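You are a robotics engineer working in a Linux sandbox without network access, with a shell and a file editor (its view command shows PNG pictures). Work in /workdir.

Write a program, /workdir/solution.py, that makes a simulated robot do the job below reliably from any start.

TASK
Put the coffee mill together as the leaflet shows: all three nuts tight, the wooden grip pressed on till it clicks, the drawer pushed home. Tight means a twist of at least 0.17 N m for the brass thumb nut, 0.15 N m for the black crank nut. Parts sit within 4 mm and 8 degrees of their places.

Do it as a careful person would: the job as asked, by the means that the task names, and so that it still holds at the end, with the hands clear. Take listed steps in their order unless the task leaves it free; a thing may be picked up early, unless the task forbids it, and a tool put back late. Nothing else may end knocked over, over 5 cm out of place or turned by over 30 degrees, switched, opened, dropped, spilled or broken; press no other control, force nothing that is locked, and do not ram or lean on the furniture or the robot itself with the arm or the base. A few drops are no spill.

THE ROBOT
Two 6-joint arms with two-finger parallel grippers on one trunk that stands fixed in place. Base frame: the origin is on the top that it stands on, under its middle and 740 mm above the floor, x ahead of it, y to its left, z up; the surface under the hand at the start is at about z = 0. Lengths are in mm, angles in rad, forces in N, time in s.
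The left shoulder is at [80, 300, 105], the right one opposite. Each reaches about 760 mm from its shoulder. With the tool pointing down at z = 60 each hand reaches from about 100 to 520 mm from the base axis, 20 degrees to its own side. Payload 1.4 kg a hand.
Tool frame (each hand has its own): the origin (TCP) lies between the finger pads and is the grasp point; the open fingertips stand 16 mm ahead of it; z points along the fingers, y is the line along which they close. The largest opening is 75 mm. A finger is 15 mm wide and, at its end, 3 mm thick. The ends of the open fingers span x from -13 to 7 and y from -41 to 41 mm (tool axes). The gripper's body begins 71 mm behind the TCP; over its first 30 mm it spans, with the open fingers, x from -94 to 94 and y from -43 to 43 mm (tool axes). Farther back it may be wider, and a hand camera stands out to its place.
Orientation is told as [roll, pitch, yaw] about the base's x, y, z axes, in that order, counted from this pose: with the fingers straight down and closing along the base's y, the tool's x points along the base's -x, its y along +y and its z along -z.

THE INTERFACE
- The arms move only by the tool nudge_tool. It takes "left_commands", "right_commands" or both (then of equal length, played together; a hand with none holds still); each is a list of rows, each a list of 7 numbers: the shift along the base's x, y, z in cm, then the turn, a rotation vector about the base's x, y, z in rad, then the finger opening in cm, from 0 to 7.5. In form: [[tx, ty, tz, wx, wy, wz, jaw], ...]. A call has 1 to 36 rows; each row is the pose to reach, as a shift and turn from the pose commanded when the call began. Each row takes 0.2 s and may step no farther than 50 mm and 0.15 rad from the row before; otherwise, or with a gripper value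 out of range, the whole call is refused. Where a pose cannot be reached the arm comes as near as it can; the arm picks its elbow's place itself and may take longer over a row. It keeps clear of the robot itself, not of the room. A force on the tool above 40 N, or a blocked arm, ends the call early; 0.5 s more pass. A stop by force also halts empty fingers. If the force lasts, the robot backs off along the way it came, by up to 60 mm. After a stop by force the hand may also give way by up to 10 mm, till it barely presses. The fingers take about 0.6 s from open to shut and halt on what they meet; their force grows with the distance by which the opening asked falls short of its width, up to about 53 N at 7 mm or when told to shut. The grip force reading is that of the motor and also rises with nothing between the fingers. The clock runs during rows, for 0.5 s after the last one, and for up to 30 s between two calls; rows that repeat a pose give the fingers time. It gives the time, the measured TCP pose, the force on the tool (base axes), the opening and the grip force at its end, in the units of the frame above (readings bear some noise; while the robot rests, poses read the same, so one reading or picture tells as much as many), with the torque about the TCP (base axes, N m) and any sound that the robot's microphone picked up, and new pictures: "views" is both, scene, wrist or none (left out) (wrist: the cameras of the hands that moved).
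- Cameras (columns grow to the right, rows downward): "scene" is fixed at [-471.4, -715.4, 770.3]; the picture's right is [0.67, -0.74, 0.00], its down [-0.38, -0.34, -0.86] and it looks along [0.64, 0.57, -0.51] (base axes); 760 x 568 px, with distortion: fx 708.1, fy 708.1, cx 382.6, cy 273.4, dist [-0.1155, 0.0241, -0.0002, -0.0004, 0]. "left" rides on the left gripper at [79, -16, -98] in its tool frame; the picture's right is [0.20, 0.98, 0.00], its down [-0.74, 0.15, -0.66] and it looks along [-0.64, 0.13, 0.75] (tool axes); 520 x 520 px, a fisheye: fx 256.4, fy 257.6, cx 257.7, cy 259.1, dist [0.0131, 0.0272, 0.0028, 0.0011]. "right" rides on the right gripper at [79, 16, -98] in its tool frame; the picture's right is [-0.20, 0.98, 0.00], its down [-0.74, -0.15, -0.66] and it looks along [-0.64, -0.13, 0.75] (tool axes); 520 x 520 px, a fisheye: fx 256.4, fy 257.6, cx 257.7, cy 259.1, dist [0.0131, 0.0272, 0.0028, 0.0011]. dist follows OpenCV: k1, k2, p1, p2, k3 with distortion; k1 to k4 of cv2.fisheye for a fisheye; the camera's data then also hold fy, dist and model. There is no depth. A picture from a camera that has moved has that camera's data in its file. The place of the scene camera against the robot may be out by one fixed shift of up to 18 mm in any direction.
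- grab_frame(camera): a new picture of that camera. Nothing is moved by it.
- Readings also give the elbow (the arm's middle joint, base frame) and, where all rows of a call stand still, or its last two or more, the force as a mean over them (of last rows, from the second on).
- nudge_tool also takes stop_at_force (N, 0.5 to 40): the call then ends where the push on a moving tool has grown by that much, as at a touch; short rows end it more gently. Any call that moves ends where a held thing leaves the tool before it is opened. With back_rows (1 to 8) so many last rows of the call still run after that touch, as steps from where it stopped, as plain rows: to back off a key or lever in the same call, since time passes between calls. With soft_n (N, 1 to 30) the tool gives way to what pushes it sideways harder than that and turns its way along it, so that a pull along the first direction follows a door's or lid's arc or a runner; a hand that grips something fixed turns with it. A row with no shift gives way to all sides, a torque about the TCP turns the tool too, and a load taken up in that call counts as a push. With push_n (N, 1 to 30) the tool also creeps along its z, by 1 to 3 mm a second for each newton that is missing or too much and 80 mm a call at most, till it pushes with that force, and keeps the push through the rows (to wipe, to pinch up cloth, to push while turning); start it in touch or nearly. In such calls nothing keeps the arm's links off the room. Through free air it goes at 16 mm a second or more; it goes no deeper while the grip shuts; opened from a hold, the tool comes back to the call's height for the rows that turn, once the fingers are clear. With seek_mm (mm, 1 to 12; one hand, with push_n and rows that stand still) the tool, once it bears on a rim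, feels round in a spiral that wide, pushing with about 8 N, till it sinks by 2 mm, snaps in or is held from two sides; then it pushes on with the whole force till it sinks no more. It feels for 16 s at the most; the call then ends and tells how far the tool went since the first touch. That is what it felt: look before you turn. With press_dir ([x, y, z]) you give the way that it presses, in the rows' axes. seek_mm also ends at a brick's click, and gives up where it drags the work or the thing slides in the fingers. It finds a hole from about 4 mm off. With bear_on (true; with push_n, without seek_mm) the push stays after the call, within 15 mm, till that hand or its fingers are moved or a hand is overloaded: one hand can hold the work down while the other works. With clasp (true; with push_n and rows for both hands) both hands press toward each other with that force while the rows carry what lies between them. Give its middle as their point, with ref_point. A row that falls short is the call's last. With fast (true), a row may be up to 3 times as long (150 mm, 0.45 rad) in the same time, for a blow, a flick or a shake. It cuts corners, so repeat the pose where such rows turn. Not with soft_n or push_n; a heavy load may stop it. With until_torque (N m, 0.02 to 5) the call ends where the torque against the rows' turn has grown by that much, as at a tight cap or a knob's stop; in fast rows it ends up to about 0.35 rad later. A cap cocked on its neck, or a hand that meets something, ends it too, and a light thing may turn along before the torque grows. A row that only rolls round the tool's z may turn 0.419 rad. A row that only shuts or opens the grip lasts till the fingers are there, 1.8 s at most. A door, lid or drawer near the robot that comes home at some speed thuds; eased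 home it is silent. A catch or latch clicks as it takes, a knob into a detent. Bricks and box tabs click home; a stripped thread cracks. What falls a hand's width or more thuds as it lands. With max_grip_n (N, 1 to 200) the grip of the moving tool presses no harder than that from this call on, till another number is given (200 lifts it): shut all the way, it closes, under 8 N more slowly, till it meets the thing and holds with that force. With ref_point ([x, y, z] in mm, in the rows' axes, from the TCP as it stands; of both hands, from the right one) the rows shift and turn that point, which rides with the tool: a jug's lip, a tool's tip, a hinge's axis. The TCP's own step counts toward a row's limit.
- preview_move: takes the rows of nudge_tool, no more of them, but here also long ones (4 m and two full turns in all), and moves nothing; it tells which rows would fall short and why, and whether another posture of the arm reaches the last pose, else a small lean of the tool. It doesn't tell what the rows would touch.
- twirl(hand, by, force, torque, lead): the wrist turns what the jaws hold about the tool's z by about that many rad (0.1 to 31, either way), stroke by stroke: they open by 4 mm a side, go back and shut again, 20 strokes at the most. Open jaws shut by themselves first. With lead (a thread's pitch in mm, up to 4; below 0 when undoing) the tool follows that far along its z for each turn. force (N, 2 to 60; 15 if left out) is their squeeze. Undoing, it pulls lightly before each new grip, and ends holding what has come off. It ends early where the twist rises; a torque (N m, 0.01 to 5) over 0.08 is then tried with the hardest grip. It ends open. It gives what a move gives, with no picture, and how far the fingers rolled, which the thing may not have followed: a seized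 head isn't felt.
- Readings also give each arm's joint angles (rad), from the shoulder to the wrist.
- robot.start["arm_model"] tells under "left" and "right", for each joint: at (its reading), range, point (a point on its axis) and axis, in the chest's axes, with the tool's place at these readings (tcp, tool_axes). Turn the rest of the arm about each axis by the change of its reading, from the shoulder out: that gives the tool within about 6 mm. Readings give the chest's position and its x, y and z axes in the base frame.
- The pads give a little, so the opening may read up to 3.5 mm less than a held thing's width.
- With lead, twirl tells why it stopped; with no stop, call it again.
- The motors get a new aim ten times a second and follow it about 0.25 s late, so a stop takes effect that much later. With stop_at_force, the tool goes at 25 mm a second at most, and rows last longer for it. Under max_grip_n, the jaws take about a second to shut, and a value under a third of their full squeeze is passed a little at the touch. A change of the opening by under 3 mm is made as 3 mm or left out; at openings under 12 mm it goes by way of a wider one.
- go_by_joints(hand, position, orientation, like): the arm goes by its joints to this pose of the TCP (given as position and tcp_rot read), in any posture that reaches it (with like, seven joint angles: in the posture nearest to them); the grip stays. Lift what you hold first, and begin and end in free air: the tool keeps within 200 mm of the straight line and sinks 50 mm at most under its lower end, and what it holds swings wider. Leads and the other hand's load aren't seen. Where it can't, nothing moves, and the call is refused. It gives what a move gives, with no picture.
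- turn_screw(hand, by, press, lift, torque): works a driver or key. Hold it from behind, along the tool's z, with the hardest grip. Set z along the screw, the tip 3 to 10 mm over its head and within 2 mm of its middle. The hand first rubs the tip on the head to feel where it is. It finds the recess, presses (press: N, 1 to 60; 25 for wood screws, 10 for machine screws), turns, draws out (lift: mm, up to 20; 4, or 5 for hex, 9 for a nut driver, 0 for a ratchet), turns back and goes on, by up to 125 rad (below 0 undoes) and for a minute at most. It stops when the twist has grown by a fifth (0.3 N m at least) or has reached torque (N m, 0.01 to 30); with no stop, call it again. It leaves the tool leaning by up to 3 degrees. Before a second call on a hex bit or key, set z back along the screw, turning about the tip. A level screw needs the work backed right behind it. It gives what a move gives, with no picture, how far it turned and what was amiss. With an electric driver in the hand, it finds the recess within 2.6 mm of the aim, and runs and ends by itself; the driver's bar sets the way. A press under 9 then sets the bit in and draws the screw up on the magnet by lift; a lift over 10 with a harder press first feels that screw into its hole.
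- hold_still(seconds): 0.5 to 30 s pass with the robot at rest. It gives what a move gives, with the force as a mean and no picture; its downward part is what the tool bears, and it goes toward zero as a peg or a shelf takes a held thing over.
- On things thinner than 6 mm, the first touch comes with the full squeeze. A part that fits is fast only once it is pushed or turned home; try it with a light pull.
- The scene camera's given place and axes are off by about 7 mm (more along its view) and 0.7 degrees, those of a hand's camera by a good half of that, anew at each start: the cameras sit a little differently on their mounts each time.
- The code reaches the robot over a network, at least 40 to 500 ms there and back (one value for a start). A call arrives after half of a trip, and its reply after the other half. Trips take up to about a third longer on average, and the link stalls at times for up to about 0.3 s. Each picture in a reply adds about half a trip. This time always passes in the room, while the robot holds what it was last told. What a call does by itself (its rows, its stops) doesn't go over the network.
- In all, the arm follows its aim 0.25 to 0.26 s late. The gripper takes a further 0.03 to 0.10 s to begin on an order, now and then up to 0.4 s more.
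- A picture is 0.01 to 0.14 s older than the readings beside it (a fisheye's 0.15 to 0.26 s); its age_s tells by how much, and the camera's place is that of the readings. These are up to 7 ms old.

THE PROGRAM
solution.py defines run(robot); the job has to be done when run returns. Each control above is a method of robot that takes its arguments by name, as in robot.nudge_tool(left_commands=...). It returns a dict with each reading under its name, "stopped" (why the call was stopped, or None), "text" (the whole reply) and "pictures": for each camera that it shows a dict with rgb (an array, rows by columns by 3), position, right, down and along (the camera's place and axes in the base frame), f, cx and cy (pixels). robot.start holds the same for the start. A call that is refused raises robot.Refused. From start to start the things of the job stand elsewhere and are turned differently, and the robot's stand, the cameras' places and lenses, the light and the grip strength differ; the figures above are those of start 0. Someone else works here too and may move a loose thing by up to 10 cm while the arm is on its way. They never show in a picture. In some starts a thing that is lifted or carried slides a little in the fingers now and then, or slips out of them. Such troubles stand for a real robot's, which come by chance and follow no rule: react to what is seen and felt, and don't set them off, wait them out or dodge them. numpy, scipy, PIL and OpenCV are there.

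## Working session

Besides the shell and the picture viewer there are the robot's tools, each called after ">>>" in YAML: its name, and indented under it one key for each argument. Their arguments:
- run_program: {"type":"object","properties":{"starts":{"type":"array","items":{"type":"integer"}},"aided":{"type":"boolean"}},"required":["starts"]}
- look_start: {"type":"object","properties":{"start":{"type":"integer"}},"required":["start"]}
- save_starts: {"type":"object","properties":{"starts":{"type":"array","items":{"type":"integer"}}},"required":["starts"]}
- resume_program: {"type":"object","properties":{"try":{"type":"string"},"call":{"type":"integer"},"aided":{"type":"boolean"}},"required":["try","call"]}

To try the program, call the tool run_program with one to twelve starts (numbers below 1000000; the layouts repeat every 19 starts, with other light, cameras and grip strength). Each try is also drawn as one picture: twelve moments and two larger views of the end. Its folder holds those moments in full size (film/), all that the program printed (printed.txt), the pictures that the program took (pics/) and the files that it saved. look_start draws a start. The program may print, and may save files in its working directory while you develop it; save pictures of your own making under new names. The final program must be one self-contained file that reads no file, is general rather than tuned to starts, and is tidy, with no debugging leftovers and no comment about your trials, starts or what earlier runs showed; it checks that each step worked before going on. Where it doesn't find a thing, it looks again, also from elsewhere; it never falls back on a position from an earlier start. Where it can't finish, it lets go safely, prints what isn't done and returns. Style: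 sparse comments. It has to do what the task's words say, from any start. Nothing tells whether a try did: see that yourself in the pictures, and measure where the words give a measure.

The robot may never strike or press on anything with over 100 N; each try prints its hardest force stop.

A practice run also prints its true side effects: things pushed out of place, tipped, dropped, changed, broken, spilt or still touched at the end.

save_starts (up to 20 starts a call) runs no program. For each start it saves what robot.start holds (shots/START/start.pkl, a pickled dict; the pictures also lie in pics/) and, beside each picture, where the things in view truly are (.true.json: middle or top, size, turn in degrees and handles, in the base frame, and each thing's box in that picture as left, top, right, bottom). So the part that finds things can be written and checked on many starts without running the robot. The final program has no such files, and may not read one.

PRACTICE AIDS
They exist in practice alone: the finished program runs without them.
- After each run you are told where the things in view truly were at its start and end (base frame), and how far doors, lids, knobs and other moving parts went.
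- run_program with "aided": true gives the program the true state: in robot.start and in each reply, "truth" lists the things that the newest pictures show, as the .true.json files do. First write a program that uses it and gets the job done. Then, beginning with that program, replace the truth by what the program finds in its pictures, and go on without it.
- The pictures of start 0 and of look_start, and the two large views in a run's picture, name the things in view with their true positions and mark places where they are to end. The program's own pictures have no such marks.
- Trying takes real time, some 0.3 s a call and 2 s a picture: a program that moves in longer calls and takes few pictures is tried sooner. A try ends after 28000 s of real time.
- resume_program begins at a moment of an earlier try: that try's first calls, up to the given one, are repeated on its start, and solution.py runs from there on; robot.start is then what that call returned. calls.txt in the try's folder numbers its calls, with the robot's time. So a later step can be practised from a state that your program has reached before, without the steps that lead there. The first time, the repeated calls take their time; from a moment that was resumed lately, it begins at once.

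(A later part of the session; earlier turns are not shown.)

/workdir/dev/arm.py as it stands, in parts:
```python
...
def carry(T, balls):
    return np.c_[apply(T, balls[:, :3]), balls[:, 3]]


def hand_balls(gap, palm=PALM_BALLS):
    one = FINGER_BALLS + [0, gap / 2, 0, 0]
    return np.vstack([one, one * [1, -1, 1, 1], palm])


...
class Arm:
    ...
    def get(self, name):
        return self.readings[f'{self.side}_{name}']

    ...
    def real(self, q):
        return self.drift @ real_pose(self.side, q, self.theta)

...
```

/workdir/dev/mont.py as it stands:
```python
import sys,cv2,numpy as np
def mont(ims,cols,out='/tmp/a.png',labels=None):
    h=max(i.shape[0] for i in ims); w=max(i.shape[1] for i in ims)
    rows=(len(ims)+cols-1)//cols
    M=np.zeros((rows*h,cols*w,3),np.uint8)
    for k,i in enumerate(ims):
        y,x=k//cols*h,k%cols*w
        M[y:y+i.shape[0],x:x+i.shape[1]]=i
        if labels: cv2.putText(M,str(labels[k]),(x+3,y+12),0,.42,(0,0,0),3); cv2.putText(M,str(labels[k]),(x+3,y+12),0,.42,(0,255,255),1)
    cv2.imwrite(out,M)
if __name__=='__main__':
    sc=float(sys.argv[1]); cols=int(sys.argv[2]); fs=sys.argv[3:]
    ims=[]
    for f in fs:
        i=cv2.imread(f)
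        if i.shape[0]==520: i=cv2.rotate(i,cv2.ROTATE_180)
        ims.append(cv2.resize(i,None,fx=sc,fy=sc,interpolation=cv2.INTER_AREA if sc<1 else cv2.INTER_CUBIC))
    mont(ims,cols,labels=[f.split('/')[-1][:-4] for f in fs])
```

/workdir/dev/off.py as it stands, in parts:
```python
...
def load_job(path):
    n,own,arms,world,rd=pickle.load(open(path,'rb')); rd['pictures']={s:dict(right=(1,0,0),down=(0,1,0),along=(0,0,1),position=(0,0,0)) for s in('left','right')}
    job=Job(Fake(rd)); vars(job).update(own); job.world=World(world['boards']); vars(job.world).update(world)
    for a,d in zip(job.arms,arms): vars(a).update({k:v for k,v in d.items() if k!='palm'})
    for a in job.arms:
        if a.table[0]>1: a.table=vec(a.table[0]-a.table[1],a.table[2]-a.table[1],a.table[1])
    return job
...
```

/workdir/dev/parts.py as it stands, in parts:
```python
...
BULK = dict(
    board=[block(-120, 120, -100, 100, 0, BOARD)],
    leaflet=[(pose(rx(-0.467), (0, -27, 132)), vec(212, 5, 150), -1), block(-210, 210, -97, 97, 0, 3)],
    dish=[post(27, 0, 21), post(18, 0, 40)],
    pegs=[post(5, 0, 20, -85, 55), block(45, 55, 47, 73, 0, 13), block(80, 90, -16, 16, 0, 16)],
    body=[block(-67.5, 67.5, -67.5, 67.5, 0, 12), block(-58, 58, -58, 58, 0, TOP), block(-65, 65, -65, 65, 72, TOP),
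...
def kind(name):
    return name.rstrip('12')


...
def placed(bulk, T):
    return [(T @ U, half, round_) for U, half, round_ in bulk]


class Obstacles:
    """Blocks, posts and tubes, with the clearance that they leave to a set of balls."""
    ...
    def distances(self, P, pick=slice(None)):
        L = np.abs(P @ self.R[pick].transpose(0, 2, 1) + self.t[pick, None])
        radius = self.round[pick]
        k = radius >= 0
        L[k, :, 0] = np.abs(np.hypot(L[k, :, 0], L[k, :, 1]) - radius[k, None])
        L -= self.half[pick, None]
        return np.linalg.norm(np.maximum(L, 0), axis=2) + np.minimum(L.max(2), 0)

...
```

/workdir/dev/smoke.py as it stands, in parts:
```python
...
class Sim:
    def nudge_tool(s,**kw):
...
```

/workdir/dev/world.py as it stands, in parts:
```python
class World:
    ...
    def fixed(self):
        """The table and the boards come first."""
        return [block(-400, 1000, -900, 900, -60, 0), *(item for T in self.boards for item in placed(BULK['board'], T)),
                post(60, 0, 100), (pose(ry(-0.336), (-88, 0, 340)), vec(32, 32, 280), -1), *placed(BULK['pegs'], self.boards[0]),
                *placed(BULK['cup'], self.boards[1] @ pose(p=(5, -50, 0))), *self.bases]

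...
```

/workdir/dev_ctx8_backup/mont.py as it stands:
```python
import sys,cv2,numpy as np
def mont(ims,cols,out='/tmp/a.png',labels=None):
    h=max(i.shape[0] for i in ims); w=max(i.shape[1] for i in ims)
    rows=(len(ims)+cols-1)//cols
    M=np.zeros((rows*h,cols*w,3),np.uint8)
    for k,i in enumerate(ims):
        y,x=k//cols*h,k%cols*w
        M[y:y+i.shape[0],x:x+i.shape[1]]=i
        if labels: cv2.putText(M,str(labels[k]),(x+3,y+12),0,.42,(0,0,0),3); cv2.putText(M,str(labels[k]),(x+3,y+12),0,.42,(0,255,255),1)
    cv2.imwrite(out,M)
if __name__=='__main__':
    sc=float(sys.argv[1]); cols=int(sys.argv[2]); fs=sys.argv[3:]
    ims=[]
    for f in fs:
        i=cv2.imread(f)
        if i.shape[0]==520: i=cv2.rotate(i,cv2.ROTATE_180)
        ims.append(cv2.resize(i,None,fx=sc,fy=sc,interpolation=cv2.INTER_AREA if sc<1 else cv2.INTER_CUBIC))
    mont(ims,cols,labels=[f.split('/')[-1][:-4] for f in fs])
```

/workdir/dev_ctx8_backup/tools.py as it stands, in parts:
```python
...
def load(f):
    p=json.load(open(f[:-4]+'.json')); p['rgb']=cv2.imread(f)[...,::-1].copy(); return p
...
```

```bash
cd /workdir/dev; OBS=1 ./lg 044_start133 230 44 54 | grep -v checkpoint; sed -n 45,54p ../runs/044_start133/trace.txt | cut -c1-330; python mont.py 0.7 4 ../runs/044_start133/o00{45,46,48,49,51,53,56,60}_obs_spindle.png
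```

```text
[45] slipped 0.17 0.38 [0.45] [ 7.49 0.1 11.47][0.1 1.1 0.3]
[45] obs [ 1. 0.51 -1.59][ 0.1 -0.5 0.1] mill [-2.26 -1.14 -0.02] spindle [-0.06 0.07 0.03][0.1 0.1 0.1] 0.08 rin:50 bod:62 spi:44
[45] at mill 0.63
[46] watch right [-120.31 -179.25 0.37] [ 0.5 -0.51 -0.7 ]
[46] obs [ 2.29 -2.43 2.2 ][ 0.4 -0.1 -0. ] mill [-0. 0. -0.] (spindle [ 1.09 -1.99 -1.7 ][ 0.2 -0.2 -0. ]) rin:36 bod:54 spi:50
[46] cross [0.45 0.42] [-1.34 0.4 2.73][-0.1 -0.7 0.2] 3.07
[48] obs [ 0.29 -0.33 -1.47][-0. -0.5 -0. ] mill [-0.66 0.75 0. ] spindle [ 1.52 -0.21 0.37][-0.8 1.3 0.5] 0.19 rin:40 bod:62 spi:34
[48] at [-0.66 23.77 24.35] 5.68 [-1.20 2.30 -3.50] [([282 46 144] [87 201] -157 10)]
[49] slipped 0.31 0.33 [0.44] [ 8.62 0.37 -4.4 ][-0.3 6.3 0.3]
[49] obs [ 0.33 -0.13 -1.49][-0.1 -0.4 0. ] mill [-0.73 0.29 -0. ] spindle [ 1.55 -0.24 0.42][-0.7 1.3 0.4] 0.26 rin:39 bod:61 spi:32
[49] at [-1.24 24.25 27.63] 5.65 [-1.20 3.80 -3.80] [([281 47 147] [90 205] -157 10)]
[51] obs [-0.09 -0.15 -1.7 ][-0.1 -0.4 -0. ] mill [0.2 0.34 0. ] spindle [ 1.65 -0.08 0.41][-0.9 1.7 0.5] 0.29 rin:29 bod:59 spi:30
[51] at [-2.09 19.27 23.61] 5.22 [-1.30 1.80 -2.60] [([281 42 144] [87 201] -158 11)]
[52] slipped 0.26 0.31 [0.35] [1.19 1.53 5.93][-0.7 -0.5 0.5]
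[52] obs [-0.21 -0.34 -1.63][-0.1 -0.5 -0. ] mill [0.47 0.77 0. ] spindle [ 1.47 -0. 0.44][-1. 1.1 0.7] 0.39 rin:34 bod:60 spi:29
[52] at [-3.45 21.19 26.2 ] 5.36 [-2.40 2.50 -3.60] [([278 45 146] [89 203] -158 12)]
[53] obs [ 0.14 0.78 -0.98][ 0.1 -0.3 0. ] mill [-0.31 -1.77 -0. ] spindle [1.17 0.05 0.29][-1.2 1.2 0.8] 0.24 rin:33 bod:57 spi:27
[53] at [-8.16 21.34 18.4 ] 5.24 [0.10 3.20 8.50] [([274 45 139] [81 196] -157 14)]
[54] peck 9 [0. 0.] [ 2.72 -1.53 9.78] None
45 nudge_tool left (13, [5.3, -22.43, 6.04, -0.01, -0.04, -1.07, 0.0]) {'views': 'wrist'} [280.6, 31.6, 185.4] [-1.0, 7.0, -2.7] [0.2, -0.11, 0.05] 9.0 None {}
46 nudge_tool right (19, [-1.86, 43.65, -12.38, 0.07, -0.59, 1.71, 7.5]) {'views': 'wrist'} [246.0, -59.3, 139.8] [1.4, 0.7, 1.9] [-0.06, 0.04, -0.06] 74.5 None {}
47 nudge_tool left (8, [-0.19, -1.66, -1.52, -0.09, 0.01, -0.01, 0.0]) {'views': 'wrist', 'stop_at_force': 13} [279.9, 29.2, 179.4] [-2.9, 3.6, -3.7] [-0.03, -0.06, 0.01] 9.0 stopped in row 6 (left hand): the force on the tool changed by as much as was asked; the commanded pose now lies on the row's line, as far along as the too
48 nudge_tool left (2, [0.0, 0.0, 0.0, 0.0, 0.0, 0.0, 0.0]) {'views': 'wrist'} [279.5, 30.1, 179.3] [-1.2, 2.3, -3.5] [-0.05, -0.06, 0.0] 9.0 None {}
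49 nudge_tool left (3, [-0.06, 0.16, 0.34, 0.01, 0.01, -0.0, 0.0]) {'views': 'wrist', 'stop_at_force': 22} [278.3, 30.8, 182.6] [-1.2, 3.8, -3.8] [-0.04, -0.03, -0.02] 9.0 None {}
50 nudge_tool left (7, [0.13, -2.28, -1.31, -0.09, 0.01, -0.0, 0.0]) {'views': 'wrist', 'stop_at_force': 13} [278.2, 26.4, 179.1] [-0.8, 2.4, -2.7] [-0.05, -0.04, -0.01] 9.0 stopped in row 5 (left hand): the force on the tool changed by as much as was asked; the commanded pose now lies on the row's line, as far along as the tool
51 nudge_tool left (2, [0.0, 0.0, 0.0, 0.0, 0.0, 0.0, 0.0]) {'views': 'wrist'} [278.2, 26.5, 179.1] [-1.3, 1.8, -2.6] [-0.03, -0.05, 0.01] 9.0 None {}
52 nudge_tool left (3, [-0.06, 0.16, 0.34, 0.01, 0.01, 0.0, 0.0]) {'views': 'wrist', 'stop_at_force': 22} [277.3, 29.4, 181.3] [-2.4, 2.5, -3.6] [-0.06, -0.03, 0.03] 9.0 None {}
53 nudge_tool left (6, [0.22, -1.78, -1.01, -0.08, 0.0, 0.01, 0.0]) {'views': 'wrist', 'stop_at_force': 13} [273.0, 26.8, 172.8] [0.1, 3.2, 8.5] [0.29, 0.13, -0.07] 9.0 None {}
54 nudge_tool left (17, [-0.08, -0.33, -0.88, -0.0, -0.0, -0.0, 0.0]) {'views': 'none', 'stop_at_force': 13} [281.4, 8.7, 165.8] [1.4, -0.4, 6.5] [0.24, 0.05, -0.04] 9.0 None {}
```

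View /tmp/a.png

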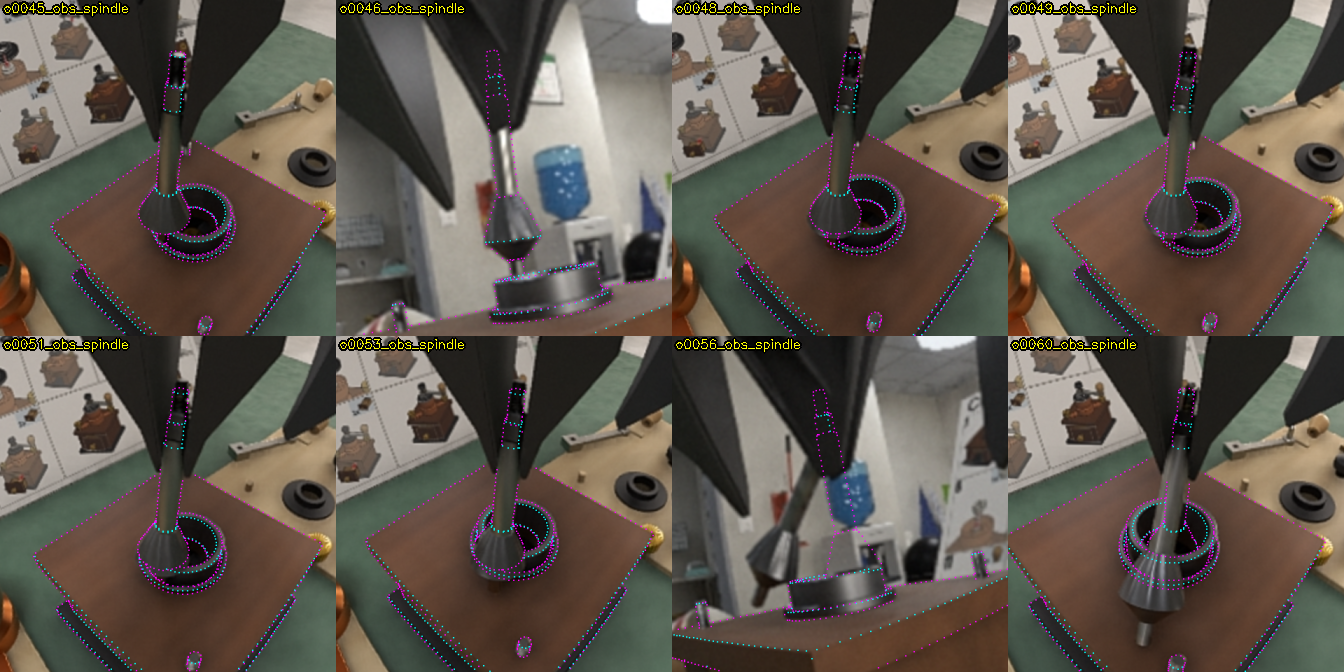

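```bash
cd /workdir/dev; OBS=1 ./lg 044_start134 200 79 118 | grep -v checkpoint; sed -n 108,110p ../runs/044_start134/trace.txt | cut -c1-250; ./lg 044_start149 200 205 229 | grep -v checkpoint; sed -n 219,221p ../runs/044_start149/trace.txt | cut -c1-250;  ./lg 044_start147 200 338 375 | grep -v checkpoint; sed -n 365,367p ../runs/044_start147/trace.txt | cut -c1-250
```

```text
[79] obs [ 0.71 -0.06 0.58][-0.5 0.7 0. ] mill [-1.59 0.13 -0. ] (hopper [0.6 1.09 0.56][-0. 1.3 0.3]) spi:32 hop:55 bod:57
[79] check hopper 0.55 [-0. 1.08 0.57] 1.32 [([247 120 110] [84 136] 150 0)]
[79] ===== 4 first thumb nut
[81] obs [-2.69 5.01 0.5 ][ 0. 0.3 -0.5] mill [ 3.64 3.28 -0. ] hop:41 bod:62 boa:65
[81] locate nut1 [(0.43 2.20 178) (0.41 1.90 179) (0.40 1.90 179) (0.40 1.90 179)]
[81] shift nut1 178.87 -> left [420. 414.13 0. ] 150 16.15 29.63 46 104
[82] obs [-3.56 1.56 -2.25][ 0.1 0.1 -0.6] mill [-2.31 -1.92 -0.01] (nut1 [-1.62 -3.26 -0.11][ 0.4 0.1 -0. ]) hop:50 bod:61 nut:49 boa:64 boa:69
[87] gripped nut1 23.30 24.30 [-0.93 -5.61 -0.11][-2.4 0.7 -0.5]
[87] obs [-3.41 0.24 -0.99][ 0.2 0.1 -0.1] mill [ 0.56 -0.24 -0. ] (nut1 [-1.39 -0.46 0.02][-0.3 0.1 -0. ]) bod:71 nut:18 boa:57 boa:82
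[87] in hand [ 1.55 -0.04 2.47][-2. 0.2 -1.2] 6.36
[89] slipped 0.66 0.65 [0.66] [ 0.14 -0.42 0.08][-0.1 -0.2 -0.5]
[89] obs [ 0.47 -0.14 -0.07][-0.1 -0. 0.1] mill [0. 0. 0.] nut1 [ 0.05 -0.32 0.17][-0.1 -0.1 -0.4] -0.30 nut:66
[91] put down nut1 [-0.17 -0.02 -0.19][ 0.2 -0.3 -0.1] 103.76
[95] obs [ 2.83 0.16 -0.28][ 0. -0.2 -0. ] mill [0. 0. 0.] 
[95] locate nut1 [(0.50 2.70 90) (0.50 2.60 90) (0.36 1.40 102) (0.36 1.20 54)]
[95] shift nut1 90.32 -> left [360. 219.13 0. ] 95 6.99 4.68 4.68 90.32
[96] obs [ 1.45 0.79 -1.46][ 0. -0.1 -0.1] mill [0. 0. 0.] (nut1 [ 1.82 -0.23 0.11][ 0.1 -0.2 -0.2]) nut:55 boa:71
[99] gripped nut1 23.80 24.30 [ 0.62 1.18 -1.12][-0.1 -0.2 0.1]
[99] obs [ 0.37 0.33 -1.09][ 0.1 -0.2 -0.1] mill [0. 0. 0.] (nut1 [-0.21 0.88 0.12][-0.3 0.8 1. ]) nut:42 boa:76
[99] in hand [-0.38 -0.23 -0.32][-0.1 0.9 -0.9] 0.14
[101] slipped 0.57 0.57 [0.59] [ 0.12 -0.05 -0.25][-0. 1.5 -0.4]
[101] obs [ 0.87 0.66 -0.56][-0.2 0.2 0. ] mill [ 2.35 -1.35 0.01] nut1 [0.08 0.01 0.03][-0. 0.4 -0.2] 0.07 bod:64 boa:56 cup:67 nut:57
[103] put down nut1 [-0.19 -0.29 0.42][-0. -0. 0.3] 91.62
[107] obs [0.23 0.84 0.53][ 0.1 -0.3 0.6] mill [-2.1 2.56 -0.03] bod:54 boa:95
[107] locate nut1 [(0.48 2.30 88) (0.47 2.30 88) (0.47 2.20 88) (0.44 1.80 91)]
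[107] shift nut1 88.50 -> left [420. 414.13 0. ] 45 3.73 43.50 45 0
[108] obs [-1.52 -2.06 -0.69][-0.2 0.2 -0.1] mill [ 0.23 -2.44 0.02] (nut1 [-0. 0.23 0.06][-0.2 0. -0.2]) hop:69 bod:61 nut:63 boa:78 cup:60
[110] TROUBLE the fingers met something on their way to the thumb nut
[113] obs [-0.72 1.28 -0.02][-0.1 -0.5 0.1] mill [-0.68 -0.02 -0. ] spi:17 hop:55 bod:61 boa:65 boa:94
[114] obs [-0.26 -0.89 1.03][ 0.1 -0.5 -0. ] mill [ 0.98 1.37 -0. ] bod:60 boa:97
[114] locate nut1 [(0.48 2.20 88) (0.48 2.20 88) (0.47 2.20 88) (0.47 2.20 88)]
[114] shift nut1 88.04 -> left [420. 414.13 0. ] 45 3.64 43.04 45 0
[115] obs [-1.62 -2.02 0.06][-0.1 0.2 -0.1] mill [-0.21 -1.41 0.01] (nut1 [-0.31 -0.14 0.04][-0.4 0.1 -0.8]) hop:70 bod:61 nut:65 boa:70 cup:58
[117] TROUBLE the fingers met something on their way to the thumb nut
108 nudge_tool left (24, [-3.65, 2.86, -4.55, -0.63, 1.0, 1.5, 6.03]) {'views': 'wrist'} [366.0, 254.2, 46.0] [-0.9, -0.5, 0.7] [0.03, 0.07, -0.06] 60.8 None {}
109 nudge_tool left (2, [-0.04, -1.36, -1.46, -0.01, -0.0, 0.02, 3.83]) {'views': 'none', 'stop_at_force': 22} [364.8, 240.3, 30.7] [1.5, 1.1, -0.3] [0.04, 0.0, -0.05] 38.7 None {}
110 nudge_tool left (5, [-0.23, -1.23, -1.3, -0.0, 0.0, -0.0, 3.83]) {'views': 'none', 'stop_at_force': 14} [365.1, 235.8, 26.7] [-2.6, -1.3, 2.7] [0.18, -0.12, 0.07] 38.7 stopped in row 5 (left hand): the force on the tool changed by as much as was 
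[206] locate nut2 [(0.36 1.30 89) (0.36 1.30 89) (0.35 1.30 89) (0.22 0.20 89)]
[207] locate nut2 [(0.37 1.90 91) (0.37 1.80 91) (0.37 1.80 91) (0.27 0.80 76)]
[207] shift nut2 91.20 -> left [360. 293.52 8. ] -85 6.16 6.20 6.20 91.20
[212] gripped nut2 23.50 24.30 [ 0.15 0.16 -1.58][-0. 0. 0.2]
[212] in hand [ 1.57 0.58 -2.16][-0.5 0.8 -1.9] -0.34
[218] locate nut2 [(0.39 1.30 178) (0.39 1.30 178) (0.38 1.30 178) (0.38 1.30 178)]
[218] shift nut2 178.39 -> right [150. -96.48 0. ] 145 8.13 35.03 48 97
[221] TROUBLE the fingers met something on their way to the thumb nut
[225] locate nut2 [(0.50 2.60 179) (0.50 2.60 179) (0.49 2.40 179) (0.49 1.90 0)]
[225] shift nut2 179.49 -> right [150. -96.48 0. ] 145 7.88 34.52 48 97
[228] TROUBLE the fingers met something on their way to the thumb nut
219 nudge_tool right (23, [-3.9, -2.92, -2.53, -0.44, 0.91, -1.47, 6.03]) {'views': 'wrist'} [157.7, -64.8, 51.9] [0.4, 0.0, 1.3] [-0.04, 0.02, 0.05] 60.5 None {}
220 nudge_tool right (2, [-0.99, 0.55, -1.5, -0.0, -0.02, -0.01, 3.83]) {'views': 'none', 'stop_at_force': 22} [148.3, -61.0, 37.8] [2.9, -1.5, 6.2] [-0.1, -0.89, -0.21] 38.2 None {}
221 nudge_tool right (5, [-1.02, 0.37, -1.79, 0.0, -0.0, -0.0, 3.83]) {'views': 'none', 'stop_at_force': 14} [148.5, -60.2, 36.9] [-2.7, -2.3, 4.6] [-0.07, -0.54, -0.16] 38.4 stopped in row 3 (right hand): the force on the tool changed by as much as 
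[338] sink 7.39 7.08 None
[340] cross [0.22 0.28] [-0.34 -0.28 -0.55][ 0.1 -2.4 0. ] -0.29
[340] at [ 0.67 -1.02 7.69] 0.98 [-0.90 1.60 13.20] [([310 32 98] [89 108] 56 0) ([204 114 111] [94 127] -108 104)]
[340] HELD UP
[340] TROUBLE the thumb nut does not go down
[346] put down nut2 [-0.21 -0.86 0.52][ 0. 0.1 -0.2] 0.13
[352] locate nut2 [(0.55 3.30 89) (0.43 1.80 50) (0.36 1.20 54) (0.32 0.90 52)]
[352] shift nut2 89.95 -> left [420. 305.9 0. ] 90 7.20 0.05 0.05 89.95
[356] gripped nut2 23.60 24.30 [-0.02 -0.7 -1.62][-0. 0.2 0.1]
[356] in hand [ 0.21 -0.19 -4.06][ 0.5 0.4 -0.5] 0.17
[360] put down nut2 [-1.62 0.15 1. ][ 0.3 0.1 -0.3] 90.59
[364] locate nut2 [(0.48 2.30 89) (0.47 2.20 89) (0.47 2.20 89) (0.47 2.20 89)]
[364] plan nut2 left 7.30 39.66 50 [-5.06 0. 20.42]
[367] TROUBLE the fingers met something on their way to the thumb nut
[371] locate nut2 [(0.50 2.50 90) (0.48 2.30 90) (0.47 2.20 90) (0.47 2.20 90)]
[371] plan nut2 left 7.56 40.59 50 [-5.06 0. 20.42]
[374] TROUBLE the fingers met something on their way to the thumb nut
365 nudge_tool left (24, [-6.0, -4.97, -3.55, 0.89, 0.71, -1.62, 6.03]) {'views': 'wrist'} [405.2, 267.6, 53.5] [-1.2, -0.2, 0.9] [0.0, 0.05, 0.05] 60.0 None {}
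366 nudge_tool left (3, [0.45, 1.46, -1.69, 0.01, 0.01, -0.02, 3.83]) {'views': 'none', 'stop_at_force': 22} [409.4, 281.6, 36.1] [-0.1, 0.2, 1.4] [-0.05, 0.02, 0.02] 38.0 None {}
367 nudge_tool left (5, [0.18, 1.14, -1.46, 0.0, 0.0, -0.0, 3.83]) {'views': 'none', 'stop_at_force': 14} [411.5, 285.7, 31.1] [-2.3, 1.2, 1.2] [-0.18, 0.05, 0.0] 38.0 stopped in row 4 (left hand): the force on the tool changed by as much as was aske
```

```bash
cd /workdir/dev; cat > t45.py <<'E'
"""what the model says at a stop: t45 RUN call"""
from off import *
run='../runs/'+sys.argv[1]; call=int(sys.argv[2])
job=load_job(sorted(f for f in glob.glob(run+'/state_*trouble.pkl') if int(f.split('state_')[1][:4])>=call)[0]); w=job.world
M=[m for m in pickle.load(open(run+'/moves.pkl','rb')) if m[0]==call][-1]; arm=job.arms[M[1]=='left']
for tag,q in (('stop',M[4]),('goal',M[2][-1])):
    T=arm.real(q); B=hand_balls(arm.gap,arm.palm); P=carry(T,B); print(tag,T[:3,3],'z',T[:3,2],'x',T[:3,0])
    groups=dict(table=w.fixed()[:1],b0=w.fixed()[1:2],b1=w.fixed()[2:3],rest=w.fixed()[3:],**{n:placed(BULK[kind(n)],U) for n,U in w.things.items()})
    for n,it in groups.items():
        d=(Obstacles(it).distances(P[:,:3])-P[:,3]).min(0); k=d.argmin()
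        if d[k]<16: print('   ',n,'%.1f'%d[k],B[k].round(),P[k,:3].round())
print([T[:3,3] for T in w.boards])
E
./py t45.py 044_start134 110; ./py t45.py 044_start147 367; ./py t45.py 044_start149 221; ./py t45.py 044_start144 567; sed -n 565,567p ../runs/044_start144/trace.txt | cut -c1-220; ./lg 044_start144 200 561 570
```

```text
stop [363.03 235.37  26.89] z [-0.1  -0.68 -0.73] x [-0.1  -0.72  0.69]
    table 11.6 [-79. -34. -68.  11.] [411. 333.  22.]
    b1 11.8 [-79.  34. -68.  11.] [344. 343.  22.]
    nut1 6.0 [-2. 21. 14.  2.] [341. 230.  15.]
goal [361.   229.05  18.66] z [-0.11 -0.68 -0.73] x [-0.11 -0.72  0.69]
    table 3.4 [-79. -34. -68.  11.] [411. 326.  14.]
    b1 6.1 [-64.  34. -59.  11.] [341. 320.  18.]
    nut1 6.8 [  6. -21.  14.   2.] [379. 212.  12.]
[array([ 230.05, -110.87,    0.  ]), array([227.31, 350.44,   0.  ])]
stop [413.81 287.86  28.11] z [ 0.13  0.63 -0.77] x [0.17 0.75 0.64]
    table 14.0 [-2. 21. 14.  2.] [435. 291.  16.]
    b1 10.1 [-23. -23.  -9.   3.] [386. 270.  20.]
    nut2 5.8 [ -2. -21.  14.   2.] [395. 300.  16.]
goal [413.96 294.16  19.67] z [ 0.13  0.62 -0.77] x [0.16 0.75 0.64]
    table 5.7 [-2. 21. 14.  2.] [436. 297.   7.]
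    b1 2.0 [-29. -24. -17.   4.] [383. 267.  14.]
    nut2 6.4 [-1. 21. 10.  2.] [436. 295.  12.]
[array([ 279.63, -159.1 ,    0.  ]), array([281.49, 303.67,   0.  ])]
stop [156.33 -58.6   33.75] z [-0.53  0.21 -0.82] x [-0.74  0.36  0.57]
    cover 12.6 [-79.  34. -68.  11.] [264. -70.  44.]
    nut2 12.6 [-2. 21. 14.  2.] [159. -37.  20.]
goal [146.57 -54.66  18.08] z [-0.53  0.21 -0.82] x [-0.74  0.35  0.57]
    table 3.0 [-2. 21. 14.  2.] [149. -33.   5.]
    b0 2.6 [-29.  25. -17.   4.] [187. -46.  15.]
    cover 4.4 [-79.  34. -68.  11.] [255. -65.  28.]
    nut2 6.4 [-2. 21. 14.  2.] [149. -33.   5.]
[array([ 289.04, -111.48,    0.  ]), array([294.02, 355.95,   0.  ])]
stop [213.17 372.97  62.87] z [-0.01 -0.01 -1.  ] x [ 0.02 -1.    0.01]
    drawer 6.0 [ 6. 11. 14.  2.] [202. 367.  49.]
goal [213.99 373.14  50.21] z [-0.01  0.   -1.  ] x [ 0.01 -1.   -0.  ]
    drawer -0.3 [-2. 11. 14.  2.] [203. 375.  36.]
[array([ 284.15, -157.86,    0.  ]), array([277.62, 302.64,   0.  ])]
565 nudge_tool left (13, [-6.02, -2.59, -3.03, -0.17, 0.15, 1.21, 4.56]) {'views': 'wrist'} [215.4, 371.8, 85.7] [1.0, -0.6, 0.9] [-0.04, -0.1, -0.01] 46.0 None {}
566 nudge_tool left (3, [0.36, 0.16, -2.14, -0.01, -0.02, 0.02, 1.92]) {'views': 'none', 'stop_at_force': 22} [214.5, 374.0, 63.4] [2.7, 1.1, 0.9] [0.02, 0.04, 0.01] 19.0 None {}
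567 nudge_tool left (5, [-0.09, -0.11, -1.81, -0.0, 0.0, -0.02, 1.92]) {'views': 'none', 'stop_at_force': 14} [214.1, 373.1, 59.9] [-2.0, -0.9, 3.5] [0.07, -0.06, 0.04] 19.0 stopped in row 3 (left hand): the force on the
[562] turn crank -0.25
[562] ===== 13 drawer
[562] ---- checkpoint step13
[564] locate drawer [(0.53 4.90 0) (0.53 4.90 0) (0.50 4.20 0) (0.39 2.60 1)]
[564] plan drawer left 1.68 0.90 0 [ 1. -2.3 40.5]
[567] TROUBLE the fingers met something on their way to the drawer
[567] ---- checkpoint trouble
```

```bash
cd /workdir; cp solution.py /tmp/sol_dev.py; cat > solution.py <<'E'
import numpy as np
def run(robot):
    d=np.array([-0.11,-0.68,-0.73])*0.2
    for k in range(12):
        r=robot.nudge_tool(left_commands=[[*d,0,0,0,3.83]]*2,views='both' if k in (5,9) else 'none')
        print(k,r['left_position'],r['left_tcp_rot'],r['left_contact_force'],r['left_torque'],r['stopped'],r.get('heard'))
        if np.linalg.norm(r['left_contact_force'])>22: break
    print(r['left_joint angles'])
E
```

```text
(no output)
```

>>> resume_program:
  try: "044_start134"
  call: 109
  aided: true

```text
start 134: the program ran to its end; ended at 416 s after 7 calls; force stops 0; side effects: none; picture: runs/045_start134/film.png
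truly, at the start (base frame, mm): coffee mill body middle [248.0, 120.0, 49.0], turned -74.0 degrees; burr spindle middle [180.0, 345.0, 64.0], turned -90.0 degrees; copper hopper middle [292.0, 315.0, 34.0], turned -90.0 degrees; spindle bush middle [316.0, -40.0, 17.0], turned -104.0 degrees; hopper cover middle [227.0, -60.0, 15.0], turned -90.0 degrees; mill crank middle [111.0, -136.0, 18.0], turned -167.0 degrees; brass washer middle [230.0, -195.0, 18.0], turned -90.0 degrees; grounds drawer middle [204.0, 422.0, 31.0], turned -90.0 degrees; brass thumb nut middle [157.0, -54.0, 18.0], turned -154.0 degrees; brass thumb nut middle [82.0, 10.0, 10.0], turned 150.0 degrees; black crank nut middle [357.0, -138.0, 14.0], turned -85.0 degrees; wooden crank grip middle [151.0, -195.0, 21.0], turned 70.0 degrees; table football ball middle [324.0, -304.0, 22.0], turned 105.0 degrees; small ball dish middle [324.0, -304.0, 10.0], turned -75.0 degrees; burr board middle [230.0, 350.0, 17.0], turned -90.0 degrees; coffee mill leaflet middle [501.0, 45.0, 133.0], turned -95.0 degrees
truly, at the end (base frame, mm): coffee mill body middle [248.0, 120.0, 49.0], turned -74.0 degrees; burr spindle middle [248.0, 120.0, 118.0], turned 174.0 degrees; copper hopper middle [247.0, 120.0, 110.0], turned 150.0 degrees; spindle bush middle [316.0, -40.0, 17.0], turned -104.0 degrees; hopper cover middle [227.0, -60.0, 15.0], turned -90.0 degrees; mill crank middle [111.0, -136.0, 18.0], turned -167.0 degrees; brass washer middle [230.0, -195.0, 18.0], turned -90.0 degrees; grounds drawer middle [204.0, 422.0, 31.0], turned -90.0 degrees; brass thumb nut middle [155.0, -54.0, 18.0], turned -154.0 degrees; brass thumb nut middle [360.0, 216.0, 13.0], turned 170.0 degrees; black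 crank nut middle [357.0, -138.0, 14.0], turned -85.0 degrees; wooden crank grip middle [150.0, -195.0, 21.0], turned 70.0 degrees; burr board middle [230.0, 350.0, 17.0], turned -90.0 degrees; coffee mill leaflet middle [501.0, 45.0, 133.0], turned -95.0 degrees; table football ball middle [324.0, -304.0, 22.0], turned 105.0 degrees; small ball dish middle [324.0, -304.0, 10.0], turned -75.0 degrees
0 [365.7, 238.9, 29.0] [0.019, 0.768, 1.447] [-0.6, 0.4, 1.0] [0.05, 0.04, -0.05] None None
1 [366.7, 238.3, 28.2] [0.016, 0.766, 1.444] [-1.2, -0.3, 0.9] [0.03, 0.01, -0.01] None None
2 [366.3, 236.9, 26.9] [0.016, 0.766, 1.445] [0.6, 0.1, 1.3] [0.04, 0.05, -0.05] None None
3 [366.3, 236.5, 26.5] [0.016, 0.768, 1.444] [-0.6, 3.3, 7.4] [0.85, -0.32, 0.23] None None
4 [366.4, 235.9, 26.0] [0.014, 0.767, 1.443] [2.5, 6.7, 13.3] [1.44, -0.17, -0.12] None None
5 [366.4, 235.7, 25.6] [0.014, 0.767, 1.443] [2.5, 8.9, 13.9] [1.73, -0.09, -0.26] None None
6 [366.0, 235.3, 24.7] [0.018, 0.763, 1.447] [0.9, 11.1, 19.1] [2.19, -0.36, 0.02] None None
[-0.241, 0.546, 0.0, 1.887, 1.058, 0.878, 1.072]
```

```bash
cd /workdir/dev; ls; wc -l $(cat modules.txt | tr ' ' '\n' | sed 's/$/.py/')
```

```text
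arm.py
ba.py
build.py
calib.py
cam.py
col.pkl
dev.py
dry
e1.py
e10.py
e11.py
e12.py
e13.py
e14.py
e15.py
e16.py
e17.py
e2.py
e3.py
e4.py
e5.py
e6.py
e7.py
e8.py
e9.py
ed.py
ex4.py
fb.py
find.py
finger.pkl
handle.py
job.py
kin.py
lg
m1.py
m2.py
m3.py
m4.py
m5.py
modules.txt
mont.py
objs0.pkl
off.py
old
parts.py
plan.py
plot.py
py
rp.py
shp.py
smoke.py
solids.py
st
survey.py
t1.py
t10.py
t10b.py
t11.py
t12.py
t13.py
t14.py
t15.py
t16.py
t17.py
t18.py
t19.py
t2.py
t20.py
t21.py
t22.py
t23.py
t24.py
t25.py
t26.py
t27.py
t28.py
t29.py
t3.py
t30.py
t31.py
t32.py
t33.py
t34.py
t35.py
t36.py
t37.py
t38.py
t39.py
t4.py
t40.py
t41.py
t42.py
t43.py
t44.py
t45.py
t5.py
t6.py
t7.py
t8.py
t9.py
tools.py
view.py
w
wb.py
wb0.pkl
wb1.pkl
wb2.pkl
wb2.py
world.py
x1.py
x2.py
x3.py
x4.py
   122 kin.py
    27 cam.py
   147 solids.py
   163 view.py
   133 parts.py
   346 arm.py
   108 calib.py
   213 find.py
    87 world.py
   174 plan.py
   360 survey.py
   184 handle.py
   641 job.py
  2705 total
```

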